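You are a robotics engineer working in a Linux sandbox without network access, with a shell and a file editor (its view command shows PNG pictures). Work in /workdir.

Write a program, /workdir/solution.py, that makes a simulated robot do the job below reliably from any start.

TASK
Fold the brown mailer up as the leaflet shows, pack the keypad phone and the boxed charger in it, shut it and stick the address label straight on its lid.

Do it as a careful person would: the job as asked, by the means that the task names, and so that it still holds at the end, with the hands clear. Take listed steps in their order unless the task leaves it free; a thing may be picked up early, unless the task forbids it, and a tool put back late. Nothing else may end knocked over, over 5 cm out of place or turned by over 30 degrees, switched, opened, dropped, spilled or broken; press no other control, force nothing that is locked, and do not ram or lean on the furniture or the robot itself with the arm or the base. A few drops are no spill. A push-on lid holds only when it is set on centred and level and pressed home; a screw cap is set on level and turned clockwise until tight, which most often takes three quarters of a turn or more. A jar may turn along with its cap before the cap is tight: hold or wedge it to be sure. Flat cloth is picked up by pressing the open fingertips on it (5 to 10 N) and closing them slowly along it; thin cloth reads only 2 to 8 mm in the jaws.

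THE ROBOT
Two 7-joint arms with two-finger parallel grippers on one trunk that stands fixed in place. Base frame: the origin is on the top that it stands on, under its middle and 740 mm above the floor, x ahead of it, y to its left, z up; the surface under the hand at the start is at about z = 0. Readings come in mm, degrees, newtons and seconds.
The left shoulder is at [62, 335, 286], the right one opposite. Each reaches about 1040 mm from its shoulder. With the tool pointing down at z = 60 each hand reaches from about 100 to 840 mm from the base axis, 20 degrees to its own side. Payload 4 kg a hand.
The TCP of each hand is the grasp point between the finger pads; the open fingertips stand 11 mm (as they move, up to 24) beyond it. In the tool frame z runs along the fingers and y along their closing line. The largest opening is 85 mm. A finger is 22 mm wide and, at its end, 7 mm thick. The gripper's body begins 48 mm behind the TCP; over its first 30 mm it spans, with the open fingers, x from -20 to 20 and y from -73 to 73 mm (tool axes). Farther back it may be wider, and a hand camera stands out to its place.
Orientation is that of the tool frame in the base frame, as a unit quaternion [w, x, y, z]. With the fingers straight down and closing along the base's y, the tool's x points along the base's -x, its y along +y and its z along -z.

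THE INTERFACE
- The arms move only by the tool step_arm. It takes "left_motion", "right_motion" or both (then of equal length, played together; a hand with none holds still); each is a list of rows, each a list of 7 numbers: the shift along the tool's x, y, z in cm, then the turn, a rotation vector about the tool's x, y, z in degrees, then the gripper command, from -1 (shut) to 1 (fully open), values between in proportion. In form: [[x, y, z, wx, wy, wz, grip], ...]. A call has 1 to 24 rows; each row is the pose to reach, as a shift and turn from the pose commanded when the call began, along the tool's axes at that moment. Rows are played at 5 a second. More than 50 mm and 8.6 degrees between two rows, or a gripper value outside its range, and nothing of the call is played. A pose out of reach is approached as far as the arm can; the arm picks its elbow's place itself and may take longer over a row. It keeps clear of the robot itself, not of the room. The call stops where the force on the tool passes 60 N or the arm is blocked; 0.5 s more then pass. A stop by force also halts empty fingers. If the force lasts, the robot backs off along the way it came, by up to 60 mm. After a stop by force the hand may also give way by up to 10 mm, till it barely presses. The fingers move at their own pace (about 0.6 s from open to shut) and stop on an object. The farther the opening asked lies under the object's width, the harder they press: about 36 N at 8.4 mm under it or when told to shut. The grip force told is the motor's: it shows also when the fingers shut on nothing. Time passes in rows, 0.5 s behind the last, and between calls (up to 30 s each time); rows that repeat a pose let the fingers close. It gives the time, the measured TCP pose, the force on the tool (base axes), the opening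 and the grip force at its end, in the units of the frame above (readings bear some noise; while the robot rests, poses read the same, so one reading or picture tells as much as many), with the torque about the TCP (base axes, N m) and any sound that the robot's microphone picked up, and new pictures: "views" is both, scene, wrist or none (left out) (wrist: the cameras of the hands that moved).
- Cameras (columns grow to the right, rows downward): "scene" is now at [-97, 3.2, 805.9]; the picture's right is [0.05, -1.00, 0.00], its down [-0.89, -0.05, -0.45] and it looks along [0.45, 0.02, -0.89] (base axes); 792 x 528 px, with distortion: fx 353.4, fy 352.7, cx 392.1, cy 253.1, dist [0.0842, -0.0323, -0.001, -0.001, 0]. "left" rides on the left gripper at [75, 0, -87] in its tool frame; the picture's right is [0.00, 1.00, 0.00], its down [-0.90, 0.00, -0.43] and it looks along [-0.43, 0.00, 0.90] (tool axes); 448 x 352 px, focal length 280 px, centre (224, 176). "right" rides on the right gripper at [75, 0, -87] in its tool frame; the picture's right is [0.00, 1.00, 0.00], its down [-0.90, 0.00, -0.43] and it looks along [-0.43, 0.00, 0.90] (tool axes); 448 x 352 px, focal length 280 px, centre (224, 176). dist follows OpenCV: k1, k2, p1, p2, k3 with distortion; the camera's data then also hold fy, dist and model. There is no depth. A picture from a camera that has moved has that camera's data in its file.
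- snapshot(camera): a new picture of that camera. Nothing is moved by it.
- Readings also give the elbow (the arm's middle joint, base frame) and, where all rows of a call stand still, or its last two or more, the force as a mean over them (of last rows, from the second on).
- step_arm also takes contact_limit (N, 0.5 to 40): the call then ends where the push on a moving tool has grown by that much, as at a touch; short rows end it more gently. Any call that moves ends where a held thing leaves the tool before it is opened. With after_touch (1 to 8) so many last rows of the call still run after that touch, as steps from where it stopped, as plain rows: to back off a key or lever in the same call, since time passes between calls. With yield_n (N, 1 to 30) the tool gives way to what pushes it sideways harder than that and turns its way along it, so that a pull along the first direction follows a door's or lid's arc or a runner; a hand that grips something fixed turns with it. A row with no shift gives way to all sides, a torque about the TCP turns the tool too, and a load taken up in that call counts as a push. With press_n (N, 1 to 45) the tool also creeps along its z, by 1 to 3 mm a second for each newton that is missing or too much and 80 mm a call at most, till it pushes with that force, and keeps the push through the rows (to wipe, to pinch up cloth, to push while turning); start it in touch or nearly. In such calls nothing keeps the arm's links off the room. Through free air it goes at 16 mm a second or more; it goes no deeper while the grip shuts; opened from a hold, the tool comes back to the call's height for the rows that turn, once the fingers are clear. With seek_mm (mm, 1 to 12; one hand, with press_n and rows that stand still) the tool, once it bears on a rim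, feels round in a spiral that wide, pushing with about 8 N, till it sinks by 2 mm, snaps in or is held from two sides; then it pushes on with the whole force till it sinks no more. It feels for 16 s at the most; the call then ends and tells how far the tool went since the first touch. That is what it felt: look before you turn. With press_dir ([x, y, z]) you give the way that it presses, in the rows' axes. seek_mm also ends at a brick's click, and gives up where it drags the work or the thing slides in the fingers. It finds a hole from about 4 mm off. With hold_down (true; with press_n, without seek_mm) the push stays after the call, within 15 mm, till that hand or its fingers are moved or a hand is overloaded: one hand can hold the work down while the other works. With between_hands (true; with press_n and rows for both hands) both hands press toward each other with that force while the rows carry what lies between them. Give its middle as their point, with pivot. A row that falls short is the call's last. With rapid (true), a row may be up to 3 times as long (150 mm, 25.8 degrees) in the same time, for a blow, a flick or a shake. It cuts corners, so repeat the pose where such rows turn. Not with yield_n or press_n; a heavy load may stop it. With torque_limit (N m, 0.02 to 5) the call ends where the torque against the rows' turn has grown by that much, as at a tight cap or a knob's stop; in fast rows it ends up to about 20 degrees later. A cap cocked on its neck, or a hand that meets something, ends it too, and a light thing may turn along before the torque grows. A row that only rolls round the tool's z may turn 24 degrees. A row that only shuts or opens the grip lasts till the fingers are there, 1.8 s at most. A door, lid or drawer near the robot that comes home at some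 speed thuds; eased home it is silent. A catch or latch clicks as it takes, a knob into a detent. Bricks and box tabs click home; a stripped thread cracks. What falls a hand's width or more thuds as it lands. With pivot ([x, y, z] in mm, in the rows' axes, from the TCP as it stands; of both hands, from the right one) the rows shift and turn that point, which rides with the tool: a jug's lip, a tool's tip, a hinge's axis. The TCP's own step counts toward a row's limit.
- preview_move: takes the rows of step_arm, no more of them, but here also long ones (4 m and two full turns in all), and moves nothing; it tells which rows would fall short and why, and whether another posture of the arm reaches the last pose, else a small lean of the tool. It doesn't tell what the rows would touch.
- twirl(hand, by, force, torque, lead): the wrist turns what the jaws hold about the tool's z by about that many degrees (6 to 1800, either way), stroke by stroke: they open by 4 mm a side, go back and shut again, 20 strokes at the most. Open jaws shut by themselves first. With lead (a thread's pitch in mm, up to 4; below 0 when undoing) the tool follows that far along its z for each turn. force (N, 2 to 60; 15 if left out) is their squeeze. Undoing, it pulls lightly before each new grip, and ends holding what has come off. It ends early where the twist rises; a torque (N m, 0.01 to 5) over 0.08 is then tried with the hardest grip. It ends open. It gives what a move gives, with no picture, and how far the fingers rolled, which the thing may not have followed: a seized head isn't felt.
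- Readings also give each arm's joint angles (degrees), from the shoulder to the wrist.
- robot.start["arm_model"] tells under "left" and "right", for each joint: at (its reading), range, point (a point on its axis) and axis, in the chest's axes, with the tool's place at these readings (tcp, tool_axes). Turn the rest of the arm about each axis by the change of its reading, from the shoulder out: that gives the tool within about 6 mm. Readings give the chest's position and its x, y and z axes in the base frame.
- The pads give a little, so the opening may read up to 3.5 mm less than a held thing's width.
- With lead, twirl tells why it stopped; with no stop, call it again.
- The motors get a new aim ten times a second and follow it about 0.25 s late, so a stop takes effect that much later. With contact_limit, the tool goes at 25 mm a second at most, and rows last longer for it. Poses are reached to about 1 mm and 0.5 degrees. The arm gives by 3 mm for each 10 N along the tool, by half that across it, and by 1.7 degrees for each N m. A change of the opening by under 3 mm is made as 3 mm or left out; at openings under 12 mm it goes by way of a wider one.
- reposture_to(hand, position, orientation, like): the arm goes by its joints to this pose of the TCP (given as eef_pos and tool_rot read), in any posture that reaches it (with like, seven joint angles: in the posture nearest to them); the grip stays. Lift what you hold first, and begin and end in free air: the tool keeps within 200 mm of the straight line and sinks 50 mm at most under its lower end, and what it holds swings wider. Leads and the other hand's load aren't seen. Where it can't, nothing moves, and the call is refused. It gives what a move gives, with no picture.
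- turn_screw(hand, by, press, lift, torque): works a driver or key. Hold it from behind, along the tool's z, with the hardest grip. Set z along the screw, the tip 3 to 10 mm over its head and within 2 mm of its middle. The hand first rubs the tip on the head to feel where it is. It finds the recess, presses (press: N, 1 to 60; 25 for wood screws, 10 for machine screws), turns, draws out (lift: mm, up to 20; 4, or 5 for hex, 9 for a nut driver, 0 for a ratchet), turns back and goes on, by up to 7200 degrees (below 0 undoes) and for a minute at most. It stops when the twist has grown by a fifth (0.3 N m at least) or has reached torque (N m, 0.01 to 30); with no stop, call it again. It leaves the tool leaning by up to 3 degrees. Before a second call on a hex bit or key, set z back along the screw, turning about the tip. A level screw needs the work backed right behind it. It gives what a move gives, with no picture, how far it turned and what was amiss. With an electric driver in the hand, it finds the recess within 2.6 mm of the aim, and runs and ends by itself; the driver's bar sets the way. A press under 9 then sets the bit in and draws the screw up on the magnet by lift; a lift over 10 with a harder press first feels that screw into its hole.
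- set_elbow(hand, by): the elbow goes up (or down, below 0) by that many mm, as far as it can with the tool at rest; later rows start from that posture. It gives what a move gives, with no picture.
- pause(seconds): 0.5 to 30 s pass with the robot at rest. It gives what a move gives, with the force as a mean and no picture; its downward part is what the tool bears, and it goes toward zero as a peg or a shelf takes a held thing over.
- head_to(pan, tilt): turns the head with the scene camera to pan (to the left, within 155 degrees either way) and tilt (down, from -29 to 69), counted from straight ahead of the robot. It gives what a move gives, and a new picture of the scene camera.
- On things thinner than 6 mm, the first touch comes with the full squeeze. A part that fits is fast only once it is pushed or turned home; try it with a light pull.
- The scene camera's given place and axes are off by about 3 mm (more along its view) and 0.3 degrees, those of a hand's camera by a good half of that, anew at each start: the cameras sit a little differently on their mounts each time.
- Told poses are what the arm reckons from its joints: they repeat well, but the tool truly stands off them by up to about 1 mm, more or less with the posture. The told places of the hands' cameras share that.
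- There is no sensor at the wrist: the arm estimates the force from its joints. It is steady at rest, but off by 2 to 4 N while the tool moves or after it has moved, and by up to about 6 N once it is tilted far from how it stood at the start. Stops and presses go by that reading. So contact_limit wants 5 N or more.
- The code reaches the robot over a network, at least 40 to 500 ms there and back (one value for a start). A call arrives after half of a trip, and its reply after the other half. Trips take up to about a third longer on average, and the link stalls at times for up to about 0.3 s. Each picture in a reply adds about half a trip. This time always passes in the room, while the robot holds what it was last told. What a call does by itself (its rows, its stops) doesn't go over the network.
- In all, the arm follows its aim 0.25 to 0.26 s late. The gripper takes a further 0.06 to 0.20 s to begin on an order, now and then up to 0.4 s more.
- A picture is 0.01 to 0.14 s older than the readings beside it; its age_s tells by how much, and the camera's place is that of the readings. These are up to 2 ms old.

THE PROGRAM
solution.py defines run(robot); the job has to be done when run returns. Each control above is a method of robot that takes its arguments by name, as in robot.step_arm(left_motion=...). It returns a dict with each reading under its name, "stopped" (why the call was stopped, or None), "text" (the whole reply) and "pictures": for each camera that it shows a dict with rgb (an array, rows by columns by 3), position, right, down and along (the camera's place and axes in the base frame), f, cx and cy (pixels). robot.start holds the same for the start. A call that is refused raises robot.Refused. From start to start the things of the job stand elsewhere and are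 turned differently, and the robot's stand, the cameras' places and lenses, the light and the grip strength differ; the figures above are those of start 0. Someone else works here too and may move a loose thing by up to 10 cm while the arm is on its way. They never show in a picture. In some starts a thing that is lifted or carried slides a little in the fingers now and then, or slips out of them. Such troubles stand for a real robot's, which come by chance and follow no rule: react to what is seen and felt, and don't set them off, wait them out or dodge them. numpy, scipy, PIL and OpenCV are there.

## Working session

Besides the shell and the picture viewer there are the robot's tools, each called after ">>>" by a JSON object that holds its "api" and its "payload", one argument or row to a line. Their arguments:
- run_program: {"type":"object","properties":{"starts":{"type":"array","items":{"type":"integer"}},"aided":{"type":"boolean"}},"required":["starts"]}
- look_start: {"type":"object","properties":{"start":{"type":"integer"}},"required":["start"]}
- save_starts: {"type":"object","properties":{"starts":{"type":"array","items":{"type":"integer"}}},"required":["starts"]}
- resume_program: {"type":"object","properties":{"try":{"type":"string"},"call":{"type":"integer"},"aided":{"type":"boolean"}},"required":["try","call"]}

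Start 0 reads:
time: 0.0
left_eef_pos: [432.0, 454.7, 256.3]
left_tool_rot: [0.001, 0.0, 1.0, 0.0]
left_force: [0.0, 0.0, 0.0]
left_wrist_torque: [0.0, 0.0, 0.0]
left_width: 85.3
left_gripper_force: 0.0
left_joint angles: [21.1, 18.6, 52.8, 100.9, -15.9, 68.3, -143.8]
left_elbow: [191.9, 288.0, 683.1]
right_eef_pos: [375.7, 26.0, 270.1]
right_tool_rot: [0.001, 0.0, 1.0, 0.0]
right_force: [0.0, 0.0, 0.0]
right_wrist_torque: [0.0, 0.0, 0.0]
right_width: 85.3
right_gripper_force: 0.1
right_joint angles: [47.8, 24.4, -0.7, 82.1, 0.3, 73.4, 131.4]
right_elbow: [180.9, -204.9, 669.1]
chest position: [-0.1, 0.1, 285.8]
chest axes: [[1.0, 0.0, 0.0], [0.0, 1.0, 0.0], [0.0, 0.0, 1.0]]
head pan, tilt: [3.0, 63.0]
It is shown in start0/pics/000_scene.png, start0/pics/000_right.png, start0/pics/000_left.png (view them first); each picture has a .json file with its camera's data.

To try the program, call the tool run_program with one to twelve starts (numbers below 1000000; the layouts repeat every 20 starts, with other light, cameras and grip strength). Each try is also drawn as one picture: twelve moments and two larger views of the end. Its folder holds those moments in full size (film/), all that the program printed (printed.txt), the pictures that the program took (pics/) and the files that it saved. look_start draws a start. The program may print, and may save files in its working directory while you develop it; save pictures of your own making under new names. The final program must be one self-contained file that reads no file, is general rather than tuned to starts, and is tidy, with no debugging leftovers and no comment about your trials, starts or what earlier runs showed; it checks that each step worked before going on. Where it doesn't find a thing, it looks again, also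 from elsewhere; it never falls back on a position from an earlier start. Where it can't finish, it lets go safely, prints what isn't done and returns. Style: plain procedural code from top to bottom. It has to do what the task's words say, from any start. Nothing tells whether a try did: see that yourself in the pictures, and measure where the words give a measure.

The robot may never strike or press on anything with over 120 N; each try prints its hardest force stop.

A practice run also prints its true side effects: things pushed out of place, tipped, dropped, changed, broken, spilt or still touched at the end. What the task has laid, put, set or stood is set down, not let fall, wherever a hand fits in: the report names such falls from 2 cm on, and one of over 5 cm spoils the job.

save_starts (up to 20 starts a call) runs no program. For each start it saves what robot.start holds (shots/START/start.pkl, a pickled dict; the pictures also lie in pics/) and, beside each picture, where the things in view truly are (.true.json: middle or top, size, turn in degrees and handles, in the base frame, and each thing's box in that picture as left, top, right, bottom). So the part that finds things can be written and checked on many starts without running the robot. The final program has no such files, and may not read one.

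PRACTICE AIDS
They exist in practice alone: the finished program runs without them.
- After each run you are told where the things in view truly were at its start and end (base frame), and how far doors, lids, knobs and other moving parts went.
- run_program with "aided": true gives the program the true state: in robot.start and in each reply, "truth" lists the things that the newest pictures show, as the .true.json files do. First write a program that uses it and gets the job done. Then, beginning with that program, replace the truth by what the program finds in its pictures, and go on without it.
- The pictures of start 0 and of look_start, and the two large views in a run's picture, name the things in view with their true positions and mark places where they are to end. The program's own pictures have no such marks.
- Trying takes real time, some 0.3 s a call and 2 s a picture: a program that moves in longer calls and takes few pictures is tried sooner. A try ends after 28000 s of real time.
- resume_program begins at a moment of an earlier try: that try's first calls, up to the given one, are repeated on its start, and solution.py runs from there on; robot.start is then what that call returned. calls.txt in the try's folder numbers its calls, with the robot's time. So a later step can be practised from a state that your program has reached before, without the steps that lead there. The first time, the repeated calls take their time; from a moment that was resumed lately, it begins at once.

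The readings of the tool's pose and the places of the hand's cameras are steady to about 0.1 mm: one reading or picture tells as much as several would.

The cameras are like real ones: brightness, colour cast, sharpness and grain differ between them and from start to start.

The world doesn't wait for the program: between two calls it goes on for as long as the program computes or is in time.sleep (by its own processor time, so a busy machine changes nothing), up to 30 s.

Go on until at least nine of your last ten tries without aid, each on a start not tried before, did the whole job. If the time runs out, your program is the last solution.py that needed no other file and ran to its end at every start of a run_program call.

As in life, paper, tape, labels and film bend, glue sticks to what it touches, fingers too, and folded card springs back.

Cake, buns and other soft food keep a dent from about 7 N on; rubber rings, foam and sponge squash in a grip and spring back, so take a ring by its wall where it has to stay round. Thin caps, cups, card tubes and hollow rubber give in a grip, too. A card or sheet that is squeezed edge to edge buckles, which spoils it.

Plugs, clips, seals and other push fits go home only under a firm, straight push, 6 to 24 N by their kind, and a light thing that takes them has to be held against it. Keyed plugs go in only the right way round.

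```bash
cd /workdir; ls -laR . | head -50; cat start0/pics/*.json; nproc; free -g; python3 -V
```

```text
.:
total 16
drwxr-xr-x  4 agent agent 4096 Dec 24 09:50 .
drwxr-xr-x 22 root  root  4096 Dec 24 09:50 ..
drwxr-xr-x  2 agent agent 4096 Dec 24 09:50 pics
drwxr-xr-x  3 agent agent 4096 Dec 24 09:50 start0

./pics:
total 8
drwxr-xr-x 2 agent agent 4096 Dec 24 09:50 .
drwxr-xr-x 4 agent agent 4096 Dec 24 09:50 ..

./start0:
total 12
drwxr-xr-x 3 agent agent 4096 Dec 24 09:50 .
drwxr-xr-x 4 agent agent 4096 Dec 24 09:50 ..
drwxr-xr-x 2 agent agent 4096 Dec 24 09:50 pics

./start0/pics:
total 980
drwxr-xr-x 2 agent agent   4096 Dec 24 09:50 .
drwxr-xr-x 3 agent agent   4096 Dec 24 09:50 ..
-rw-r--r-- 1 agent agent    190 Jan  1  1970 000_left.json
-rw-r--r-- 1 agent agent 224074 Jan  1  1970 000_left.png
-rw-r--r-- 1 agent agent    192 Jan  1  1970 000_right.json
-rw-r--r-- 1 agent agent 265249 Jan  1  1970 000_right.png
-rw-r--r-- 1 agent agent    270 Jan  1  1970 000_scene.json
-rw-r--r-- 1 agent agent 487925 Jan  1  1970 000_scene.png
{"position": [356.4, 455.1, 344.2], "right": [-0.0004, 1.0, 0.0003], "down": [0.902, 0.0003, 0.4318], "along": [0.4318, 0.0005, -0.902], "f": 279.5, "cx": 224.0, "cy": 176.0, "age_s": 0.018}{"position": [300.8, 26.1, 356.1], "right": [-0.0002, 1.0, 0.0009], "down": [0.9022, -0.0002, 0.4313], "along": [0.4313, 0.0009, -0.9022], "f": 279.5, "cx": 224.0, "cy": 176.0, "age_s": 0.024}{"position": [-97.0, 3.2, 805.9], "right": [0.0516, -0.9987, 0.0], "down": [-0.8901, -0.046, -0.4534], "along": [0.4528, 0.0234, -0.8913], "f": 353.4, "cx": 392.1, "cy": 253.1, "fy": 352.7, "dist": [0.0842, -0.0323, -0.001, -0.001, 0], "model": "radial", "age_s": 0.042}2
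               total        used        free      shared  buff/cache   available
Mem:               3           0           3           0           0           3
Swap:              0           0           0
Python 3.13.15
```

View /workdir/start0/pics/000_scene.png

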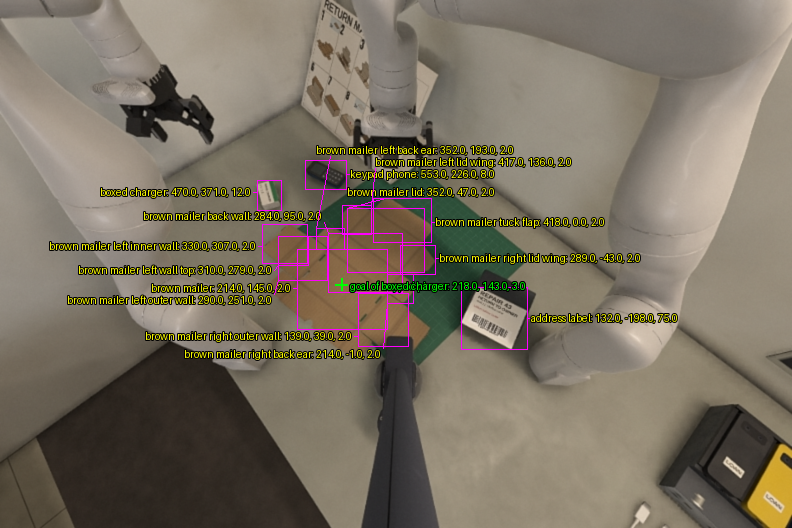

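View /workdir/start0/pics/000_right.png

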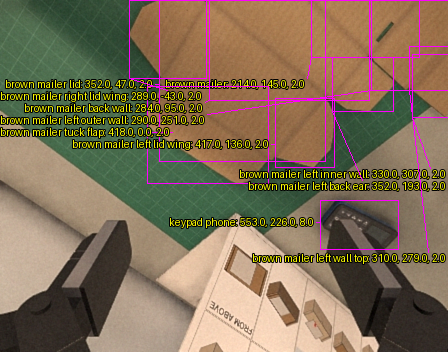

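View /workdir/start0/pics/000_left.png

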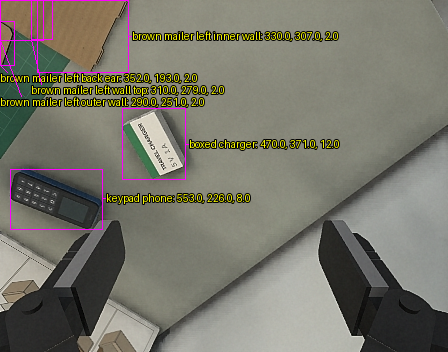

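>>> {"api": "save_starts", "payload": {
  "starts": [0,1,2,3,4,5,6,7,8,9,10,11,12,13,14,15,16,17,18,19]
}}

```text
shots/0: start.pkl, pics/000_scene.true.json, pics/000_right.true.json, pics/000_left.true.json
shots/1: start.pkl, pics/000_scene.true.json, pics/000_right.true.json, pics/000_left.true.json
shots/2: start.pkl, pics/000_scene.true.json, pics/000_right.true.json, pics/000_left.true.json
shots/3: start.pkl, pics/000_scene.true.json, pics/000_right.true.json, pics/000_left.true.json
shots/4: start.pkl, pics/000_scene.true.json, pics/000_right.true.json, pics/000_left.true.json
shots/5: start.pkl, pics/000_scene.true.json, pics/000_right.true.json, pics/000_left.true.json
shots/6: start.pkl, pics/000_scene.true.json, pics/000_right.true.json, pics/000_left.true.json
shots/7: start.pkl, pics/000_scene.true.json, pics/000_right.true.json, pics/000_left.true.json
shots/8: start.pkl, pics/000_scene.true.json, pics/000_right.true.json, pics/000_left.true.json
shots/9: start.pkl, pics/000_scene.true.json, pics/000_right.true.json, pics/000_left.true.json
shots/10: start.pkl, pics/000_scene.true.json, pics/000_right.true.json, pics/000_left.true.json
shots/11: start.pkl, pics/000_scene.true.json, pics/000_right.true.json, pics/000_left.true.json
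shots/12: start.pkl, pics/000_scene.true.json, pics/000_right.true.json, pics/000_left.true.json
shots/13: start.pkl, pics/000_scene.true.json, pics/000_right.true.json, pics/000_left.true.json
shots/14: start.pkl, pics/000_scene.true.json, pics/000_right.true.json, pics/000_left.true.json
shots/15: start.pkl, pics/000_scene.true.json, pics/000_right.true.json, pics/000_left.true.json
shots/16: start.pkl, pics/000_scene.true.json, pics/000_right.true.json, pics/000_left.true.json
shots/17: start.pkl, pics/000_scene.true.json, pics/000_right.true.json, pics/000_left.true.json
shots/18: start.pkl, pics/000_scene.true.json, pics/000_right.true.json, pics/000_left.true.json
shots/19: start.pkl, pics/000_scene.true.json, pics/000_right.true.json, pics/000_left.true.json
```

>>> {"api": "look_start", "payload": {
  "start": 1
}}

```text
time: 0.0
left_eef_pos: [438.6, 321.0, 258.2]
left_tool_rot: [0.001, 0.0, 1.0, 0.0]
left_force: [0.0, 0.0, 0.0]
left_wrist_torque: [0.0, 0.0, 0.0]
left_width: 85.0
left_gripper_force: 0.0
left_joint angles: [-47.7, 27.9, -71.1, 100.1, 27.7, 72.2, 149.7]
left_elbow: [182.1, 478.1, 661.0]
right_eef_pos: [376.3, -1.2, 243.7]
right_tool_rot: [0.0, 0.001, 1.0, 0.0]
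right_force: [0.0, 0.0, 0.0]
right_wrist_torque: [0.0, 0.0, 0.0]
right_width: 85.0
right_gripper_force: 0.1
right_joint angles: [44.3, 23.2, -2.4, 89.1, 1.0, 67.6, 133.1]
right_elbow: [182.0, -217.9, 673.1]
chest position: [-0.1, -0.1, 285.9]
chest axes: [[1.0, -0.0002, 0.0], [0.0002, 1.0, 0.0], [0.0, 0.0, 1.0]]
head pan, tilt: [11.4, 60.4]
pictures: runs/002_start1/pics/000_scene.png, runs/002_start1/pics/000_right.png, runs/002_start1/pics/000_left.png
```

```bash
cd /workdir; ls shots/0 shots/0/pics; python3 -c "
import json
d=json.load(open('shots/0/pics/000_scene.true.json'))
print(type(d))
for e in (d if isinstance(d,list) else d.items()): print(e)
import pickle
s=pickle.load(open('shots/0/start.pkl','rb'))
for k,v in s.items():
    if k!='pictures': print(k, v)
    else:
        for c,p in v.items(): print(c,{a:(b if a!='rgb' else b.shape) for a,b in p.items()})
"; pip list 2>/dev/null
```

```text
shots/0:
pics
start.pkl

shots/0/pics:
000_left.json
000_left.png
000_left.true.json
000_right.json
000_right.png
000_right.true.json
000_scene.json
000_scene.png
000_scene.true.json
<class 'dict'>
('time_s', 0.0)
('things', [{'name': 'brown mailer', 'centre': [214.0, 145.0, 2.0], 'size': [196.0, 108.0, 3.0], 'yaw': -125.0, 'tilt': 0, 'foot_top_z': [0.0, 3.0], 'box': [297, 249, 387, 329]}, {'name': 'keypad phone', 'centre': [553.0, 226.0, 8.0], 'size': [112.0, 47.0, 16.0], 'yaw': -118.0, 'tilt': 0, 'foot_top_z': [0.0, 16.0], 'box': [305, 160, 346, 189]}, {'name': 'brown mailer inside', 'top': [218.0, 143.0, 3.0], 'size': [152.0, 81.0], 'yaw': -125.0}, {'name': 'boxed charger', 'centre': [470.0, 371.0, 12.0], 'size': [74.0, 44.0, 24.0], 'yaw': -157.0, 'tilt': 0, 'foot_top_z': [0.0, 24.0], 'box': [257, 180, 281, 210]}, {'name': 'address label', 'centre': [132.0, -198.0,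 75.0], 'size': [110.0, 92.0, 0.0], 'yaw': -117.0, 'tilt': 0, 'foot_top_z': [74.0, 76.0], 'box': [461, 287, 527, 349]}, {'name': 'brown mailer lid', 'centre': [352.0, 47.0, 2.0], 'moves': 'turns', 'axis': [-0.58, -0.81, 0.0], 'pivot': [310.0, 77.0, 2.0], 'now': -0.0, 'shut_open': [90.0, 0.0], 'box': [347, 208, 424, 272]}, {'name': 'brown mailer tuck flap', 'centre': [418.0, 0.0, 2.0], 'handles': [[434.0, -11.0, 2.0]], 'moves': 'turns', 'axis': [-0.58, -0.81, 0.0], 'pivot': [395.0, 17.0, 2.0], 'now': -0.0, 'shut_open': [90.0, 0.0], 'box': [373, 198, 431, 242]}, {'name': 'brown mailer right lid wing', 'centre': [289.0, -43.0, 2.0], 'handles': [[284.0, -68.0, 2.0]], 'moves': 'turns', 'axis': [-0.81, 0.58, 0.0], 'pivot': [301.0, -23.0, 2.0], 'now': 0.0, 'shut_open': [90.0, 0.0], 'box': [400, 245, 435, 274]}, {'name': 'brown mailer back wall', 'centre': [284.0, 95.0, 2.0], 'moves': 'turns', 'axis': [-0.58, -0.81, 0.0], 'pivot': [258.0, 114.0, 2.0], 'now': -0.0, 'shut_open': [90.0, 0.0], 'box': [328, 233, 402, 292]}, {'name': 'brown mailer left lid wing', 'centre': [417.0, 136.0, 2.0], 'handles': [[438.0, 149.0, 2.0]], 'moves': 'turns', 'axis': [0.81, -0.58, 0.0], 'pivot': [402.0, 119.0, 2.0], 'now': 0.0, 'shut_open': [90.0, 0.0], 'box': [342, 205, 371, 234]}, {'name': 'brown mailer left inner wall', 'centre': [330.0, 307.0, 2.0], 'handles': [[343.0, 326.0, 2.0]], 'moves': 'turns', 'axis': [0.81, -0.58, 0.0], 'pivot': [312.0, 282.0, 2.0], 'now': 0.0, 'shut_open': [90.0, 0.0], 'box': [262, 224, 307, 263]}, {'name': 'brown mailer right back ear', 'centre': [214.0, -1.0, 2.0], 'handles': [[200.0, -13.0, 2.0]], 'moves': 'turns', 'axis': [-0.81, 0.58, 0.0], 'pivot': [230.0, 18.0, 2.0], 'now': 0.0, 'shut_open': [90.0, 0.0], 'box': [387, 274, 413, 303]}, {'name': 'brown mailer left back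 ear', 'centre': [352.0, 193.0, 2.0], 'handles': [[359.0, 210.0, 2.0]], 'moves': 'turns', 'axis': [0.81, -0.58, 0.0], 'pivot': [340.0, 172.0, 2.0], 'now': 0.0, 'shut_open': [90.0, 0.0], 'box': [316, 228, 344, 249]}, {'name': 'brown mailer left wall top', 'centre': [310.0, 279.0, 2.0], 'moves': 'turns', 'axis': [0.81, -0.58, 0.0], 'pivot': [308.0, 276.0, 2.0], 'now': 0.0, 'shut_open': [90.0, 0.0], 'box': [278, 236, 308, 265]}, {'name': 'brown mailer left outer wall', 'centre': [290.0, 251.0, 2.0], 'moves': 'turns', 'axis': [0.81, -0.58, 0.0], 'pivot': [271.0, 225.0, 2.0], 'now': -0.0, 'shut_open': [90.0, 0.0], 'box': [278, 236, 327, 280]}, {'name': 'brown mailer right outer wall', 'centre': [139.0, 39.0, 2.0], 'moves': 'turns', 'axis': [-0.81, 0.58, 0.0], 'pivot': [157.0, 65.0, 2.0], 'now': -0.0, 'shut_open': [90.0, 0.0], 'box': [358, 293, 408, 346]}])
stopped None
text time: 0.0
left_eef_pos: [432.0, 454.7, 256.3]
left_tool_rot: [0.001, 0.0, 1.0, 0.0]
left_force: [0.0, 0.0, 0.0]
left_wrist_torque: [0.0, 0.0, 0.0]
left_width: 85.3
left_gripper_force: 0.0
left_joint angles: [21.1, 18.6, 52.8, 100.9, -15.9, 68.3, -143.8]
left_elbow: [191.9, 288.0, 683.1]
right_eef_pos: [375.7, 26.0, 270.1]
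right_tool_rot: [0.001, 0.0, 1.0, 0.0]
right_force: [0.0, 0.0, 0.0]
right_wrist_torque: [0.0, 0.0, 0.0]
right_width: 85.3
right_gripper_force: 0.1
right_joint angles: [47.8, 24.4, -0.7, 82.1, 0.3, 73.4, 131.4]
right_elbow: [180.9, -204.9, 669.1]
chest position: [-0.1, 0.1, 285.8]
chest axes: [[1.0, 0.0, 0.0], [0.0, 1.0, 0.0], [0.0, 0.0, 1.0]]
head pan, tilt: [3.0, 63.0]
time 0.0
left_eef_pos [432.0, 454.7, 256.3]
left_tool_rot [0.001, 0.0, 1.0, 0.0]
left_force [0.0, 0.0, 0.0]
left_wrist_torque [0.0, 0.0, 0.0]
left_width 85.3
left_gripper_force 0.0
left_joint angles [21.1, 18.6, 52.8, 100.9, -15.9, 68.3, -143.8]
left_elbow [191.9, 288.0, 683.1]
right_eef_pos [375.7, 26.0, 270.1]
right_tool_rot [0.001, 0.0, 1.0, 0.0]
right_force [0.0, 0.0, 0.0]
right_wrist_torque [0.0, 0.0, 0.0]
right_width 85.3
right_gripper_force 0.1
right_joint angles [47.8, 24.4, -0.7, 82.1, 0.3, 73.4, 131.4]
right_elbow [180.9, -204.9, 669.1]
chest position [-0.1, 0.1, 285.8]
chest axes [[1.0, 0.0, 0.0], [0.0, 1.0, 0.0], [0.0, 0.0, 1.0]]
head pan, tilt [3.0, 63.0]
scene {'position': array([-97. ,   3.2, 805.9]), 'right': array([ 0.0516, -0.9987,  0.    ]), 'down': array([-0.8901, -0.046 , -0.4534]), 'along': array([ 0.4528,  0.0234, -0.8913]), 'f': 353.4, 'cx': 392.1, 'cy': 253.1, 'fy': 352.7, 'dist': array([ 0.0842, -0.0323, -0.001 , -0.001 ,  0.    ]), 'model': 'radial', 'age_s': 0.042, 'rgb': (528, 792, 3)}
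right {'position': array([300.8,  26.1, 356.1]), 'right': array([-2.e-04,  1.e+00,  9.e-04]), 'down': array([ 9.022e-01, -2.000e-04,  4.313e-01]), 'along': array([ 4.313e-01,  9.000e-04, -9.022e-01]), 'f': 279.5, 'cx': 224.0, 'cy': 176.0, 'age_s': 0.024, 'rgb': (352, 448, 3)}
left {'position': array([356.4, 455.1, 344.2]), 'right': array([-4.e-04,  1.e+00,  3.e-04]), 'down': array([9.020e-01, 3.000e-04, 4.318e-01]), 'along': array([ 4.318e-01,  5.000e-04, -9.020e-01]), 'f': 279.5, 'cx': 224.0, 'cy': 176.0, 'age_s': 0.018, 'rgb': (352, 448, 3)}
arm_model {'left': {'at': [21.06, 18.55, 52.81, 100.87, -15.87, 68.34, -143.75], 'range': [[-175.0, 175.0], [-126.0, 126.0], [-175.0, 175.0], [2.0, 145.0], [-175.0, 175.0], [-117.0, 117.0], [-175.0, 175.0]], 'point': [[60.0, 330.0, -128.3], [61.9, 335.0, 0.0], [126.7, 316.9, 199.5], [192.3, 287.5, 397.3], [351.7, 396.8, 319.1], [431.3, 454.8, 280.1], [431.7, 454.7, 112.7]], 'axis': [[0.0, 0.0, -1.0], [0.3593, 0.9332, 0.0], [0.2969, -0.1143, 0.948], [-0.4877, 0.8354, 0.2535], [0.7502, 0.5495, -0.3677], [-0.5912, 0.8065, -0.0008], [0.0017, 0.0003, -1.0]], 'slides': [False, False, False, False, False, False, False], 'tcp': [431.9, 454.8, -29.4], 'tool_axes': [[-1.0, 0.0002, -0.0017], [0.0002, 1.0, 0.0003], [0.0017, 0.0003, -1.0]]}, 'right': {'at': [47.82, 24.44, -0.72, 82.07, 0.34, 73.42, 131.43], 'range': [[-175.0, 175.0], [-126.0, 126.0], [-175.0, 175.0], [2.0, 145.0], [-175.0, 175.0], [-117.0, 117.0], [-175.0, 175.0]], 'point': [[60.0, -330.0, -128.3], [64.0, -333.6, 0.0], [127.2, -273.4, 191.6], [180.8, -204.7, 383.1], [308.3, -50.6, 324.0], [375.4, 25.7, 293.9], [375.5, 25.9, 126.4]], 'axis': [[0.0, 0.0, 1.0], [-0.741, 0.6715, 0.0], [-0.2778, -0.3066, -0.9104], [-0.7487, 0.6629, 0.0052], [-0.6345, -0.7188, 0.2841], [-0.7498, 0.6616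, -0.0005], [-0.0013, -0.0007, 1.0]], 'slides': [False, False, False, False, False, False, False], 'tcp': [375.6, 26.0, -15.6], 'tool_axes': [[-1.0, 0.0, -0.0013], [0.0, 1.0, 0.0007], [0.0013, 0.0007, -1.0]]}}
```

View /workdir/shots/0/pics/000_scene.png

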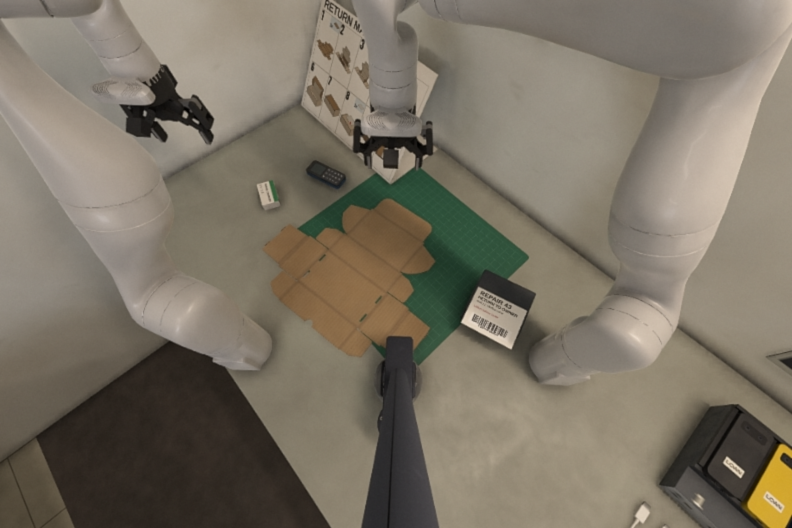

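View /workdir/runs/002_start1/pics/000_scene.png

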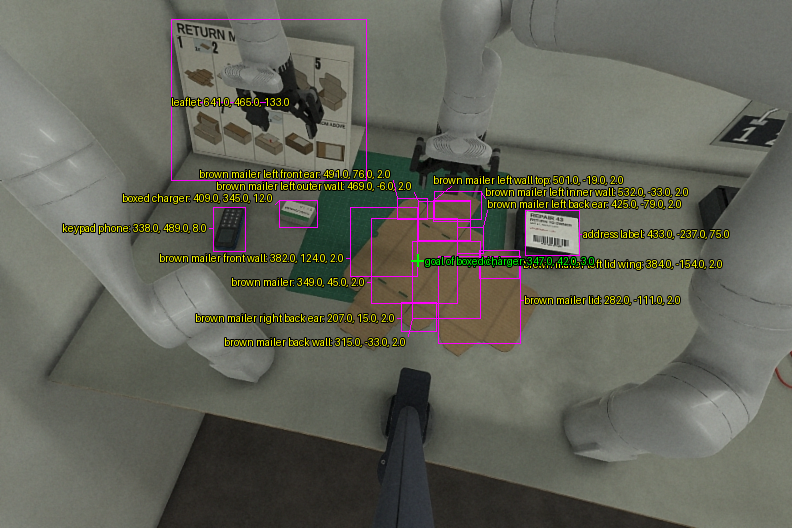

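```bash
cd /workdir; mkdir -p tmp; python3 -c "
import cv2, numpy as np, json
for g in range(5):
    ims=[]
    for s in range(g*4,g*4+4):
        im=cv2.imread(f'shots/{s}/pics/000_scene.png'); cv2.putText(im,str(s),(10,500),0,1.2,(0,255,255),2); ims.append(im)
    cv2.imwrite(f'tmp/m{g}.png',np.vstack([np.hstack(ims[:2]),np.hstack(ims[2:])]))
for s in range(20):
    T={}
    for c in ['scene','left','right']:
        for t in json.load(open(f'shots/{s}/pics/000_{c}.true.json'))['things']: T[t['name']]=t
    print(s)
    for n in T:
        if n.startswith('brown mailer '): continue
        t=T[n]; print('   ',n,t.get('centre'),t.get('size'),t.get('yaw'),t.get('tilt'))
    t=T.get('brown mailer lid'); print('    lid',t and t['centre'])
"
```

```text
0
    brown mailer [214.0, 145.0, 2.0] [196.0, 108.0, 3.0] -125.0 0
    keypad phone [553.0, 226.0, 8.0] [112.0, 47.0, 16.0] -118.0 0
    boxed charger [470.0, 371.0, 12.0] [74.0, 44.0, 24.0] -157.0 0
    address label [132.0, -198.0, 75.0] [110.0, 92.0, 0.0] -117.0 0
    lid [352.0, 47.0, 2.0]
1
    brown mailer [349.0, 45.0, 2.0] [196.0, 108.0, 3.0] 157.0 0
    keypad phone [338.0, 489.0, 8.0] [112.0, 47.0, 16.0] 8.0 0
    boxed charger [409.0, 345.0, 12.0] [74.0, 44.0, 24.0] 83.0 0
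    address label [433.0, -237.0, 75.0] [110.0, 92.0, 0.0] -90.0 0
    leaflet [641.0, 465.0, 133.0] [420.0, 193.0, 265.0] -90.0 0
    lid [282.0, -111.0, 2.0]
2
    brown mailer [334.0, 13.0, 2.0] [196.0, 108.0, 3.0] -115.0 0
    keypad phone [135.0, 207.0, 8.0] [112.0, 47.0, 16.0] -126.0 0
    boxed charger [273.0, 341.0, 12.0] [74.0, 44.0, 24.0] 20.0 0
    address label [438.0, -312.0, 75.0] [110.0, 92.0, 0.0] -63.0 0
    leaflet [613.0, 396.0, 133.0] [420.0, 193.0, 265.0] -93.0 0
    label feeder [471.0, -295.0, 38.0] [120.0, 118.0, 75.0] -63.0 0
    lid [488.0, -57.0, 2.0]
3
    brown mailer [355.0, -53.0, 2.0] [196.0, 108.0, 3.0] -69.0 0
    keypad phone [299.0, 298.0, 8.0] [112.0, 47.0, 16.0] -37.0 0
    boxed charger [102.0, 131.0, 12.0] [74.0, 44.0, 24.0] -97.0 0
    address label [252.0, -378.0, 75.0] [110.0, 92.0, 0.0] -67.0 0
    lid [513.0, 8.0, 2.0]
4
    brown mailer [258.0, 10.0, 2.0] [196.0, 108.0, 3.0] -80.0 0
    keypad phone [281.0, 338.0, 8.0] [112.0, 47.0, 16.0] 35.0 0
    boxed charger [425.0, 373.0, 12.0] [74.0, 44.0, 24.0] 54.0 0
    address label [351.0, -319.0, 75.0] [110.0, 92.0, 0.0] -78.0 0
    label feeder [387.0, -311.0, 38.0] [120.0, 118.0, 75.0] -78.0 0
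    lid [425.0, 38.0, 2.0]
5
    brown mailer [344.0, 218.0, 2.0] [196.0, 108.0, 3.0] -84.0 0
    keypad phone [167.0, 581.0, 8.0] [112.0, 47.0, 16.0] 146.0 0
    boxed charger [375.0, 647.0, 12.0] [74.0, 44.0, 24.0] -42.0 0
    address label [240.0, -131.0, 75.0] [110.0, 92.0, 0.0] -54.0 0
    label feeder [270.0, -109.0, 38.0] [120.0, 118.0, 75.0] -54.0 0
    lid [513.0, 237.0, 2.0]
6
    brown mailer [347.0, -177.0, 2.0] [196.0, 108.0, 3.0] -128.0 0
    keypad phone [174.0, 26.0, 8.0] [112.0, 47.0, 16.0] 175.0 0
    boxed charger [369.0, 63.0, 12.0] [74.0, 44.0, 24.0] -30.0 0
    address label [191.0, -515.0, 75.0] [110.0, 92.0, 0.0] -89.0 0
    label feeder [228.0, -515.0, 38.0] [120.0, 118.0, 75.0] -89.0 0
    leaflet [624.0, 198.0, 133.0] [420.0, 193.0, 265.0] -94.0 0
    lid [480.0, -283.0, 2.0]
7
    brown mailer [287.0, 155.0, 2.0] [196.0, 108.0, 3.0] 9.0 0
    keypad phone [501.0, 317.0, 8.0] [112.0, 47.0, 16.0] 97.0 0
    boxed charger [543.0, 492.0, 12.0] [74.0, 44.0, 24.0] 147.0 0
    address label [158.0, -158.0, 75.0] [110.0, 92.0, 0.0] -157.0 0
    lid None
8
    brown mailer [434.0, 13.0, 2.0] [196.0, 108.0, 3.0] 87.0 0
    keypad phone [169.0, 229.0, 8.0] [112.0, 47.0, 16.0] 85.0 0
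    boxed charger [396.0, 405.0, 12.0] [74.0, 44.0, 24.0] 147.0 0
    address label [288.0, -317.0, 75.0] [110.0, 92.0, 0.0] -65.0 0
    lid None
9
    brown mailer [289.0, -53.0, 2.0] [196.0, 108.0, 3.0] 6.0 0
    keypad phone [301.0, 284.0, 8.0] [112.0, 47.0, 16.0] -151.0 0
    boxed charger [430.0, 212.0, 12.0] [74.0, 44.0, 24.0] 46.0 0
    address label [436.0, -305.0, 75.0] [110.0, 92.0, 0.0] -102.0 0
    label feeder [472.0, -313.0, 38.0] [120.0, 118.0, 75.0] -102.0 0
    leaflet [620.0, 261.0, 133.0] [420.0, 193.0, 265.0] -91.0 0
    lid [271.0, 115.0, 2.0]
10
    brown mailer [242.0, 54.0, 2.0] [196.0, 108.0, 3.0] -56.0 0
    keypad phone [284.0, 304.0, 8.0] [112.0, 47.0, 16.0] 1.0 0
    boxed charger [424.0, 341.0, 12.0] [74.0, 44.0, 24.0] 26.0 0
    address label [202.0, -310.0, 75.0] [110.0, 92.0, 0.0] -57.0 0
    leaflet [635.0, 405.0, 133.0] [420.0, 193.0, 265.0] -91.0 0
    lid [383.0, 148.0, 2.0]
11
    brown mailer [255.0, -46.0, 2.0] [196.0, 108.0, 3.0] 162.0 0
    keypad phone [199.0, 303.0, 8.0] [112.0, 47.0, 16.0] -58.0 0
    boxed charger [375.0, 196.0, 12.0] [74.0, 44.0, 24.0] 139.0 0
    address label [432.0, -353.0, 75.0] [110.0, 92.0, 0.0] -67.0 0
    leaflet [617.0, 264.0, 133.0] [420.0, 193.0, 265.0] -90.0 0
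    label feeder [466.0, -339.0, 38.0] [120.0, 118.0, 75.0] -67.0 0
    lid [204.0, -207.0, 2.0]
12
    brown mailer [241.0, 40.0, 2.0] [196.0, 108.0, 3.0] -173.0 0
    keypad phone [362.0, 196.0, 8.0] [112.0, 47.0, 16.0] 0.0 0
    boxed charger [270.0, 282.0, 12.0] [74.0, 44.0, 24.0] -172.0 0
    address label [435.0, -404.0, 75.0] [110.0, 92.0, 0.0] -99.0 0
    leaflet [645.0, 304.0, 133.0] [420.0, 193.0, 265.0] -91.0 0
    label feeder [472.0, -409.0, 38.0] [120.0, 118.0, 75.0] -99.0 0
    lid [262.0, -128.0, 2.0]
13
    brown mailer [331.0, 20.0, 2.0] [196.0, 108.0, 3.0] -179.0 0
    keypad phone [299.0, 226.0, 8.0] [112.0, 47.0, 16.0] 157.0 0
    boxed charger [455.0, 311.0, 12.0] [74.0, 44.0, 24.0] -82.0 0
    address label [395.0, -414.0, 75.0] [110.0, 92.0, 0.0] -92.0 0
    leaflet [645.0, 304.0, 133.0] [420.0, 193.0, 265.0] -90.0 0
    lid [335.0, -150.0, 2.0]
14
    brown mailer [274.0, -85.0, 2.0] [196.0, 108.0, 3.0] -14.0 0
    keypad phone [138.0, 167.0, 8.0] [112.0, 47.0, 16.0] -103.0 0
    boxed charger [465.0, 278.0, 12.0] [74.0, 44.0, 24.0] 69.0 0
    address label [422.0, -349.0, 75.0] [110.0, 92.0, 0.0] -77.0 0
    label feeder [458.0, -340.0, 38.0] [120.0, 118.0, 75.0] -77.0 0
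    leaflet [641.0, 315.0, 133.0] [420.0, 193.0, 265.0] -90.0 0
    lid [317.0, 79.0, 2.0]
15
    brown mailer [488.0, 41.0, 2.0] [196.0, 108.0, 3.0] 98.0 0
    keypad phone [457.0, 451.0, 8.0] [112.0, 47.0, 16.0] 151.0 0
    boxed charger [266.0, 268.0, 12.0] [74.0, 44.0, 24.0] -125.0 0
    address label [249.0, -249.0, 75.0] [110.0, 92.0, 0.0] -86.0 0
    leaflet [641.0, 415.0, 133.0] [420.0, 193.0, 265.0] -90.0 0
    lid [321.0, 16.0, 2.0]
16
    brown mailer [400.0, 33.0, 2.0] [196.0, 108.0, 3.0] -102.0 0
    keypad phone [161.0, 197.0, 8.0] [112.0, 47.0, 16.0] -154.0 0
    boxed charger [180.0, 412.0, 12.0] [74.0, 44.0, 24.0] -1.0 0
    address label [179.0, -230.0, 75.0] [110.0, 92.0, 0.0] -118.0 0
    leaflet [639.0, 406.0, 133.0] [420.0, 193.0, 265.0] -89.0 0
    lid [566.0, -3.0, 2.0]
17
    brown mailer [397.0, -177.0, 2.0] [196.0, 108.0, 3.0] -111.0 0
    keypad phone [154.0, 209.0, 8.0] [112.0, 47.0, 16.0] 18.0 0
    boxed charger [118.0, -7.0, 12.0] [74.0, 44.0, 24.0] 63.0 0
    address label [352.0, -510.0, 75.0] [110.0, 92.0, 0.0] -68.0 0
    label feeder [386.0, -497.0, 38.0] [120.0, 118.0, 75.0] -68.0 0
    lid None
18
    brown mailer [441.0, -66.0, 2.0] [196.0, 108.0, 3.0] 104.0 0
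    keypad phone [205.0, 146.0, 8.0] [112.0, 47.0, 16.0] 143.0 0
    boxed charger [422.0, 321.0, 12.0] [74.0, 44.0, 24.0] 157.0 0
    address label [240.0, -404.0, 75.0] [110.0, 92.0, 0.0] -70.0 0
    leaflet [642.0, 308.0, 133.0] [420.0, 193.0, 265.0] -91.0 0
    lid None
19
    brown mailer [315.0, 219.0, 2.0] [196.0, 108.0, 3.0] 65.0 0
    keypad phone [247.0, 473.0, 8.0] [112.0, 47.0, 16.0] 1.0 0
    boxed charger [424.0, 512.0, 12.0] [74.0, 44.0, 24.0] -100.0 0
    address label [203.0, -204.0, 75.0] [110.0, 92.0, 0.0] -124.0 0
    leaflet [632.0, 484.0, 133.0] [420.0, 193.0, 265.0] -91.0 0
    lid None
```

View /workdir/tmp/m0.png

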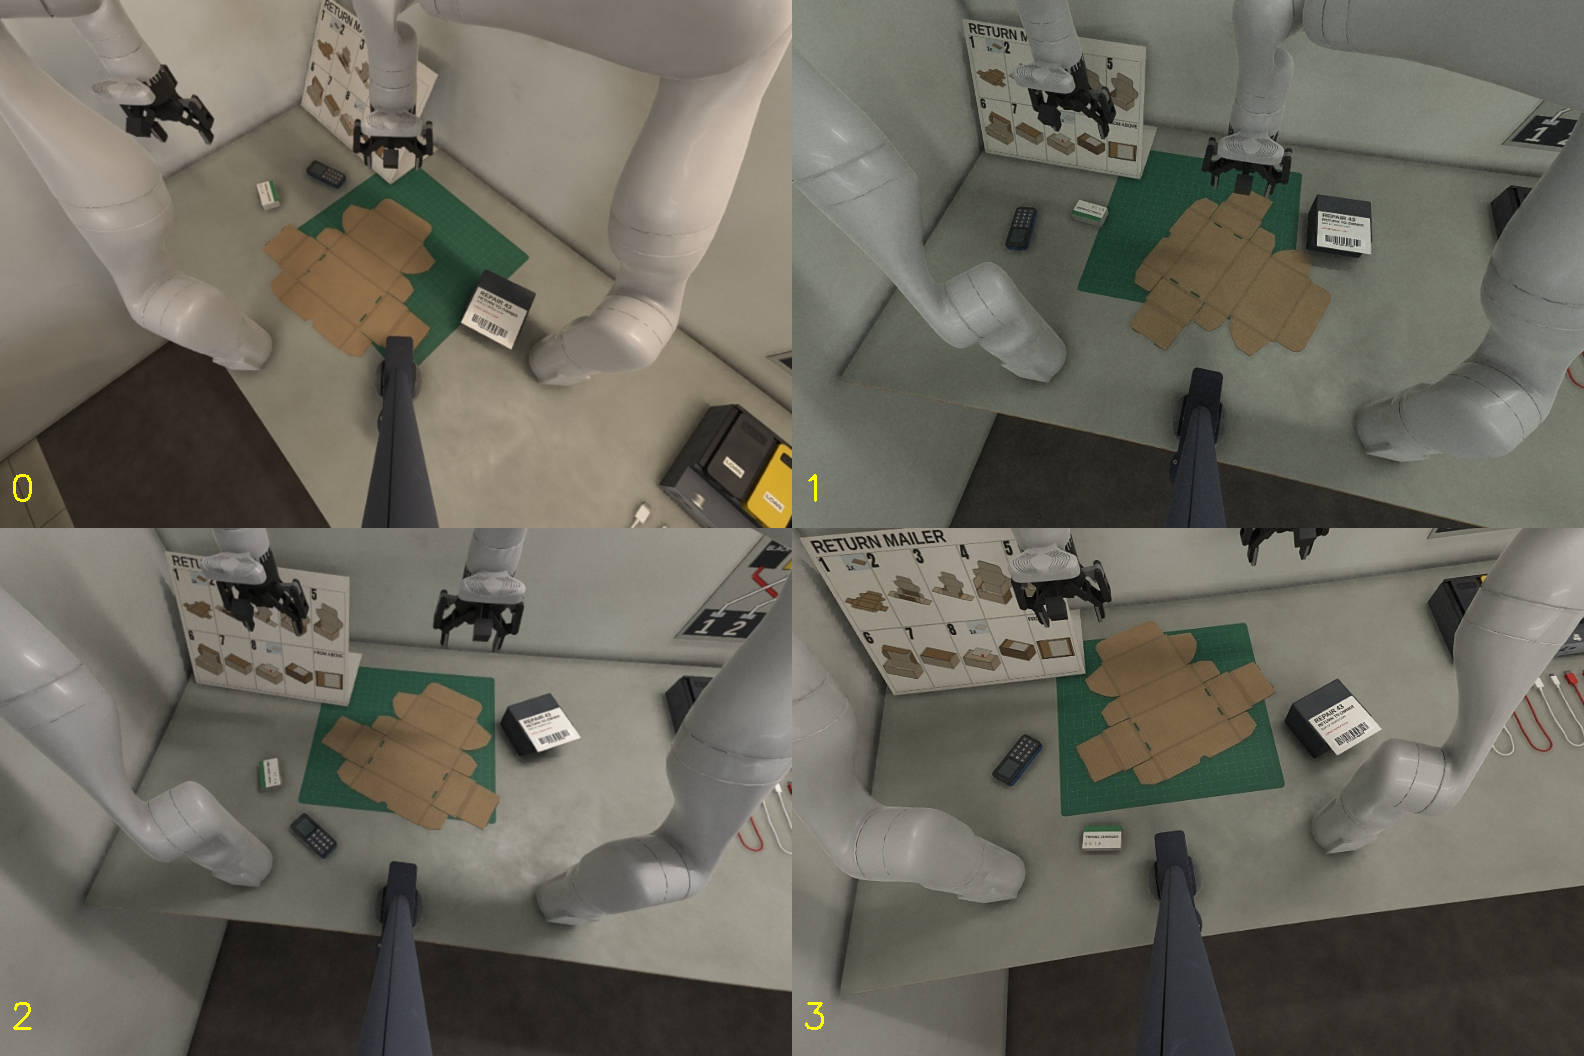

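View /workdir/tmp/m1.png

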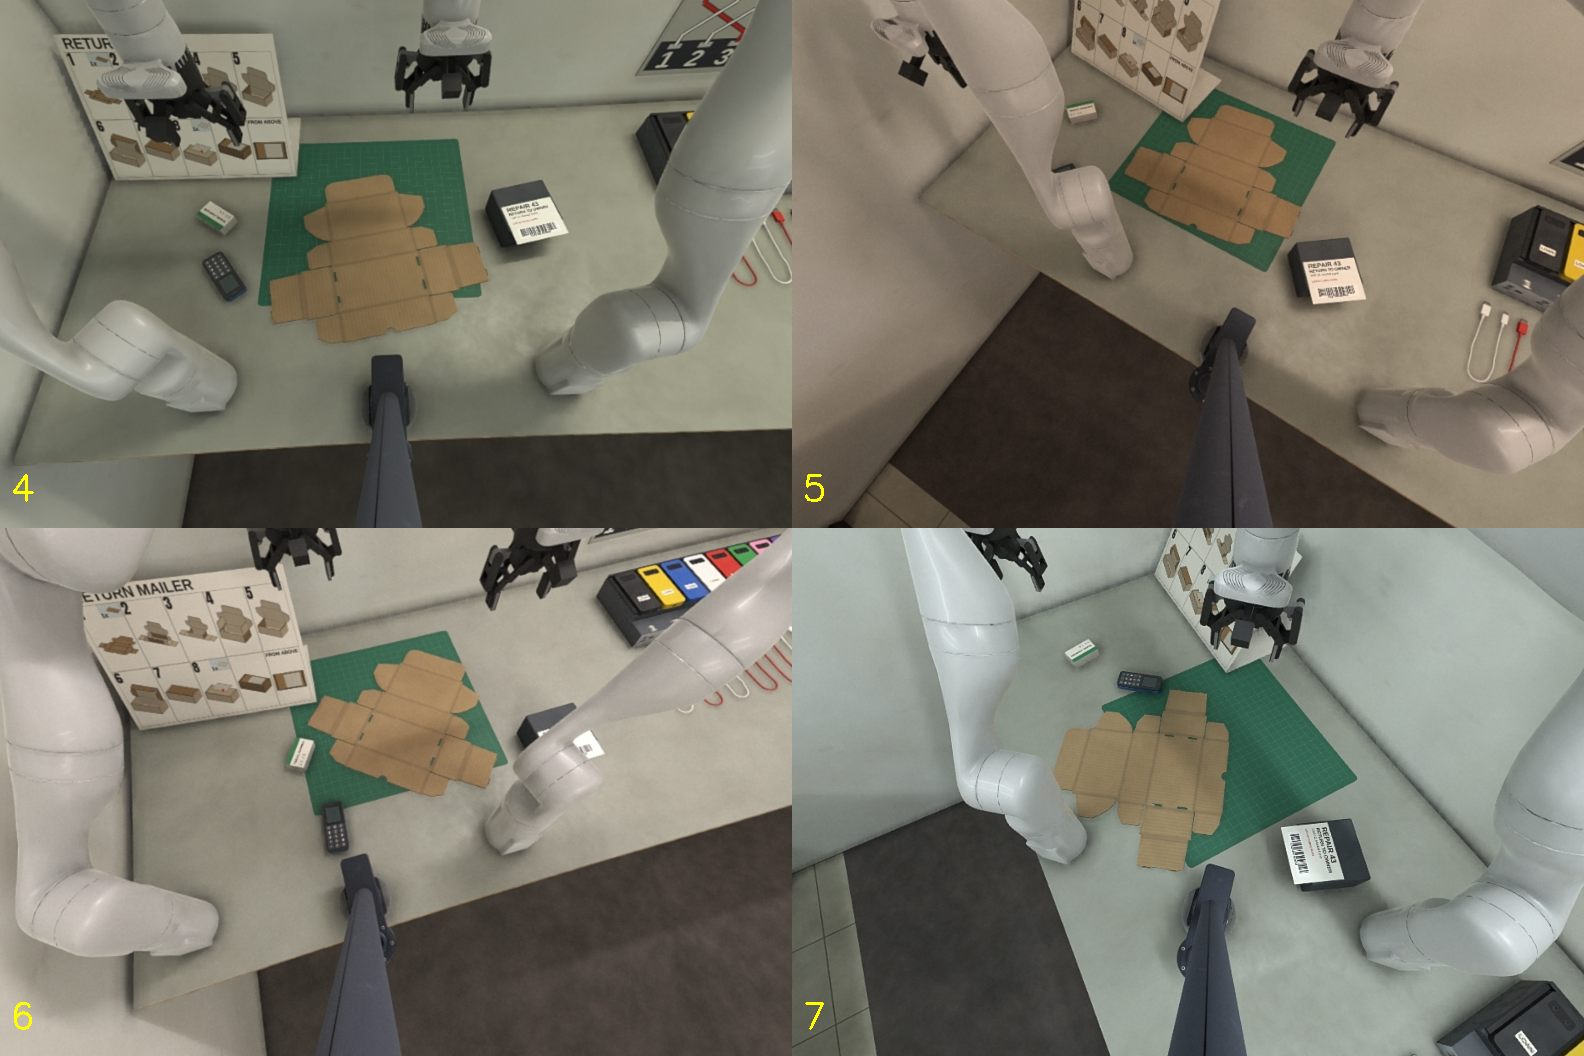

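```bash
cd /workdir; python3 -c "
import cv2, numpy as np, json
ims=[]
for s in range(8,20):
    im=cv2.imread(f'shots/{s}/pics/000_scene.png')[0:450,60:760].copy(); cv2.putText(im,str(s),(10,430),0,1.2,(0,255,255),2); ims.append(cv2.resize(im,None,fx=.8,fy=.8,interpolation=cv2.INTER_AREA))
cv2.imwrite('tmp/m2.png',np.vstack([np.hstack(ims[i:i+3]) for i in range(0,12,3)]))
"
cat > solution.py <<'EOF'
import numpy as np, cv2
from scipy.spatial.transform import Rotation as Rot

def q2R(q): return Rot.from_quat([q[1],q[2],q[3],q[0]]).as_matrix()
def R2q(R):
    q=Rot.from_matrix(R).as_quat(); return [q[3],q[0],q[1],q[2]]

def run(robot):
    s=robot.start
    for t in s['truth'] if isinstance(s['truth'],list) else s['truth']['things']: print(t)
    # look at leaflet with left hand camera
    def camlook(cam, target):
        a=np.array(target,float)-np.array(cam,float); a/=np.linalg.norm(a)
        r=np.cross(a,[0,0,1.]); r/=np.linalg.norm(r)
        r=-r
        d=np.cross(a,r)
        C=np.array([r,d,a]).T
        Ct=np.array([[0,1,0],[-0.902,0,-0.4318],[-0.4318,0,0.902]]).T
        R=C@Ct.T
        p=np.array(cam)-R@np.array([75,0,-87.])
        return p,R
    for y in (600,530,465,400,330):
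        for z,x in ((190,640),(75,595)):
            tgt=np.array([x,y,z])
            cam=tgt+190*np.array([-0.8,0,0.6])
            p,R=camlook(cam,tgt)
            try:
                r=robot.reposture_to(hand='left',position=list(p),orientation=R2q(R))
                print(p,r['stopped'],r['left_eef_pos'])
                r=robot.snapshot(camera='left')
            except robot.Refused as e:
                print('ref',e)
    print(r['text'])
EOF
```

```text
(no output)
```

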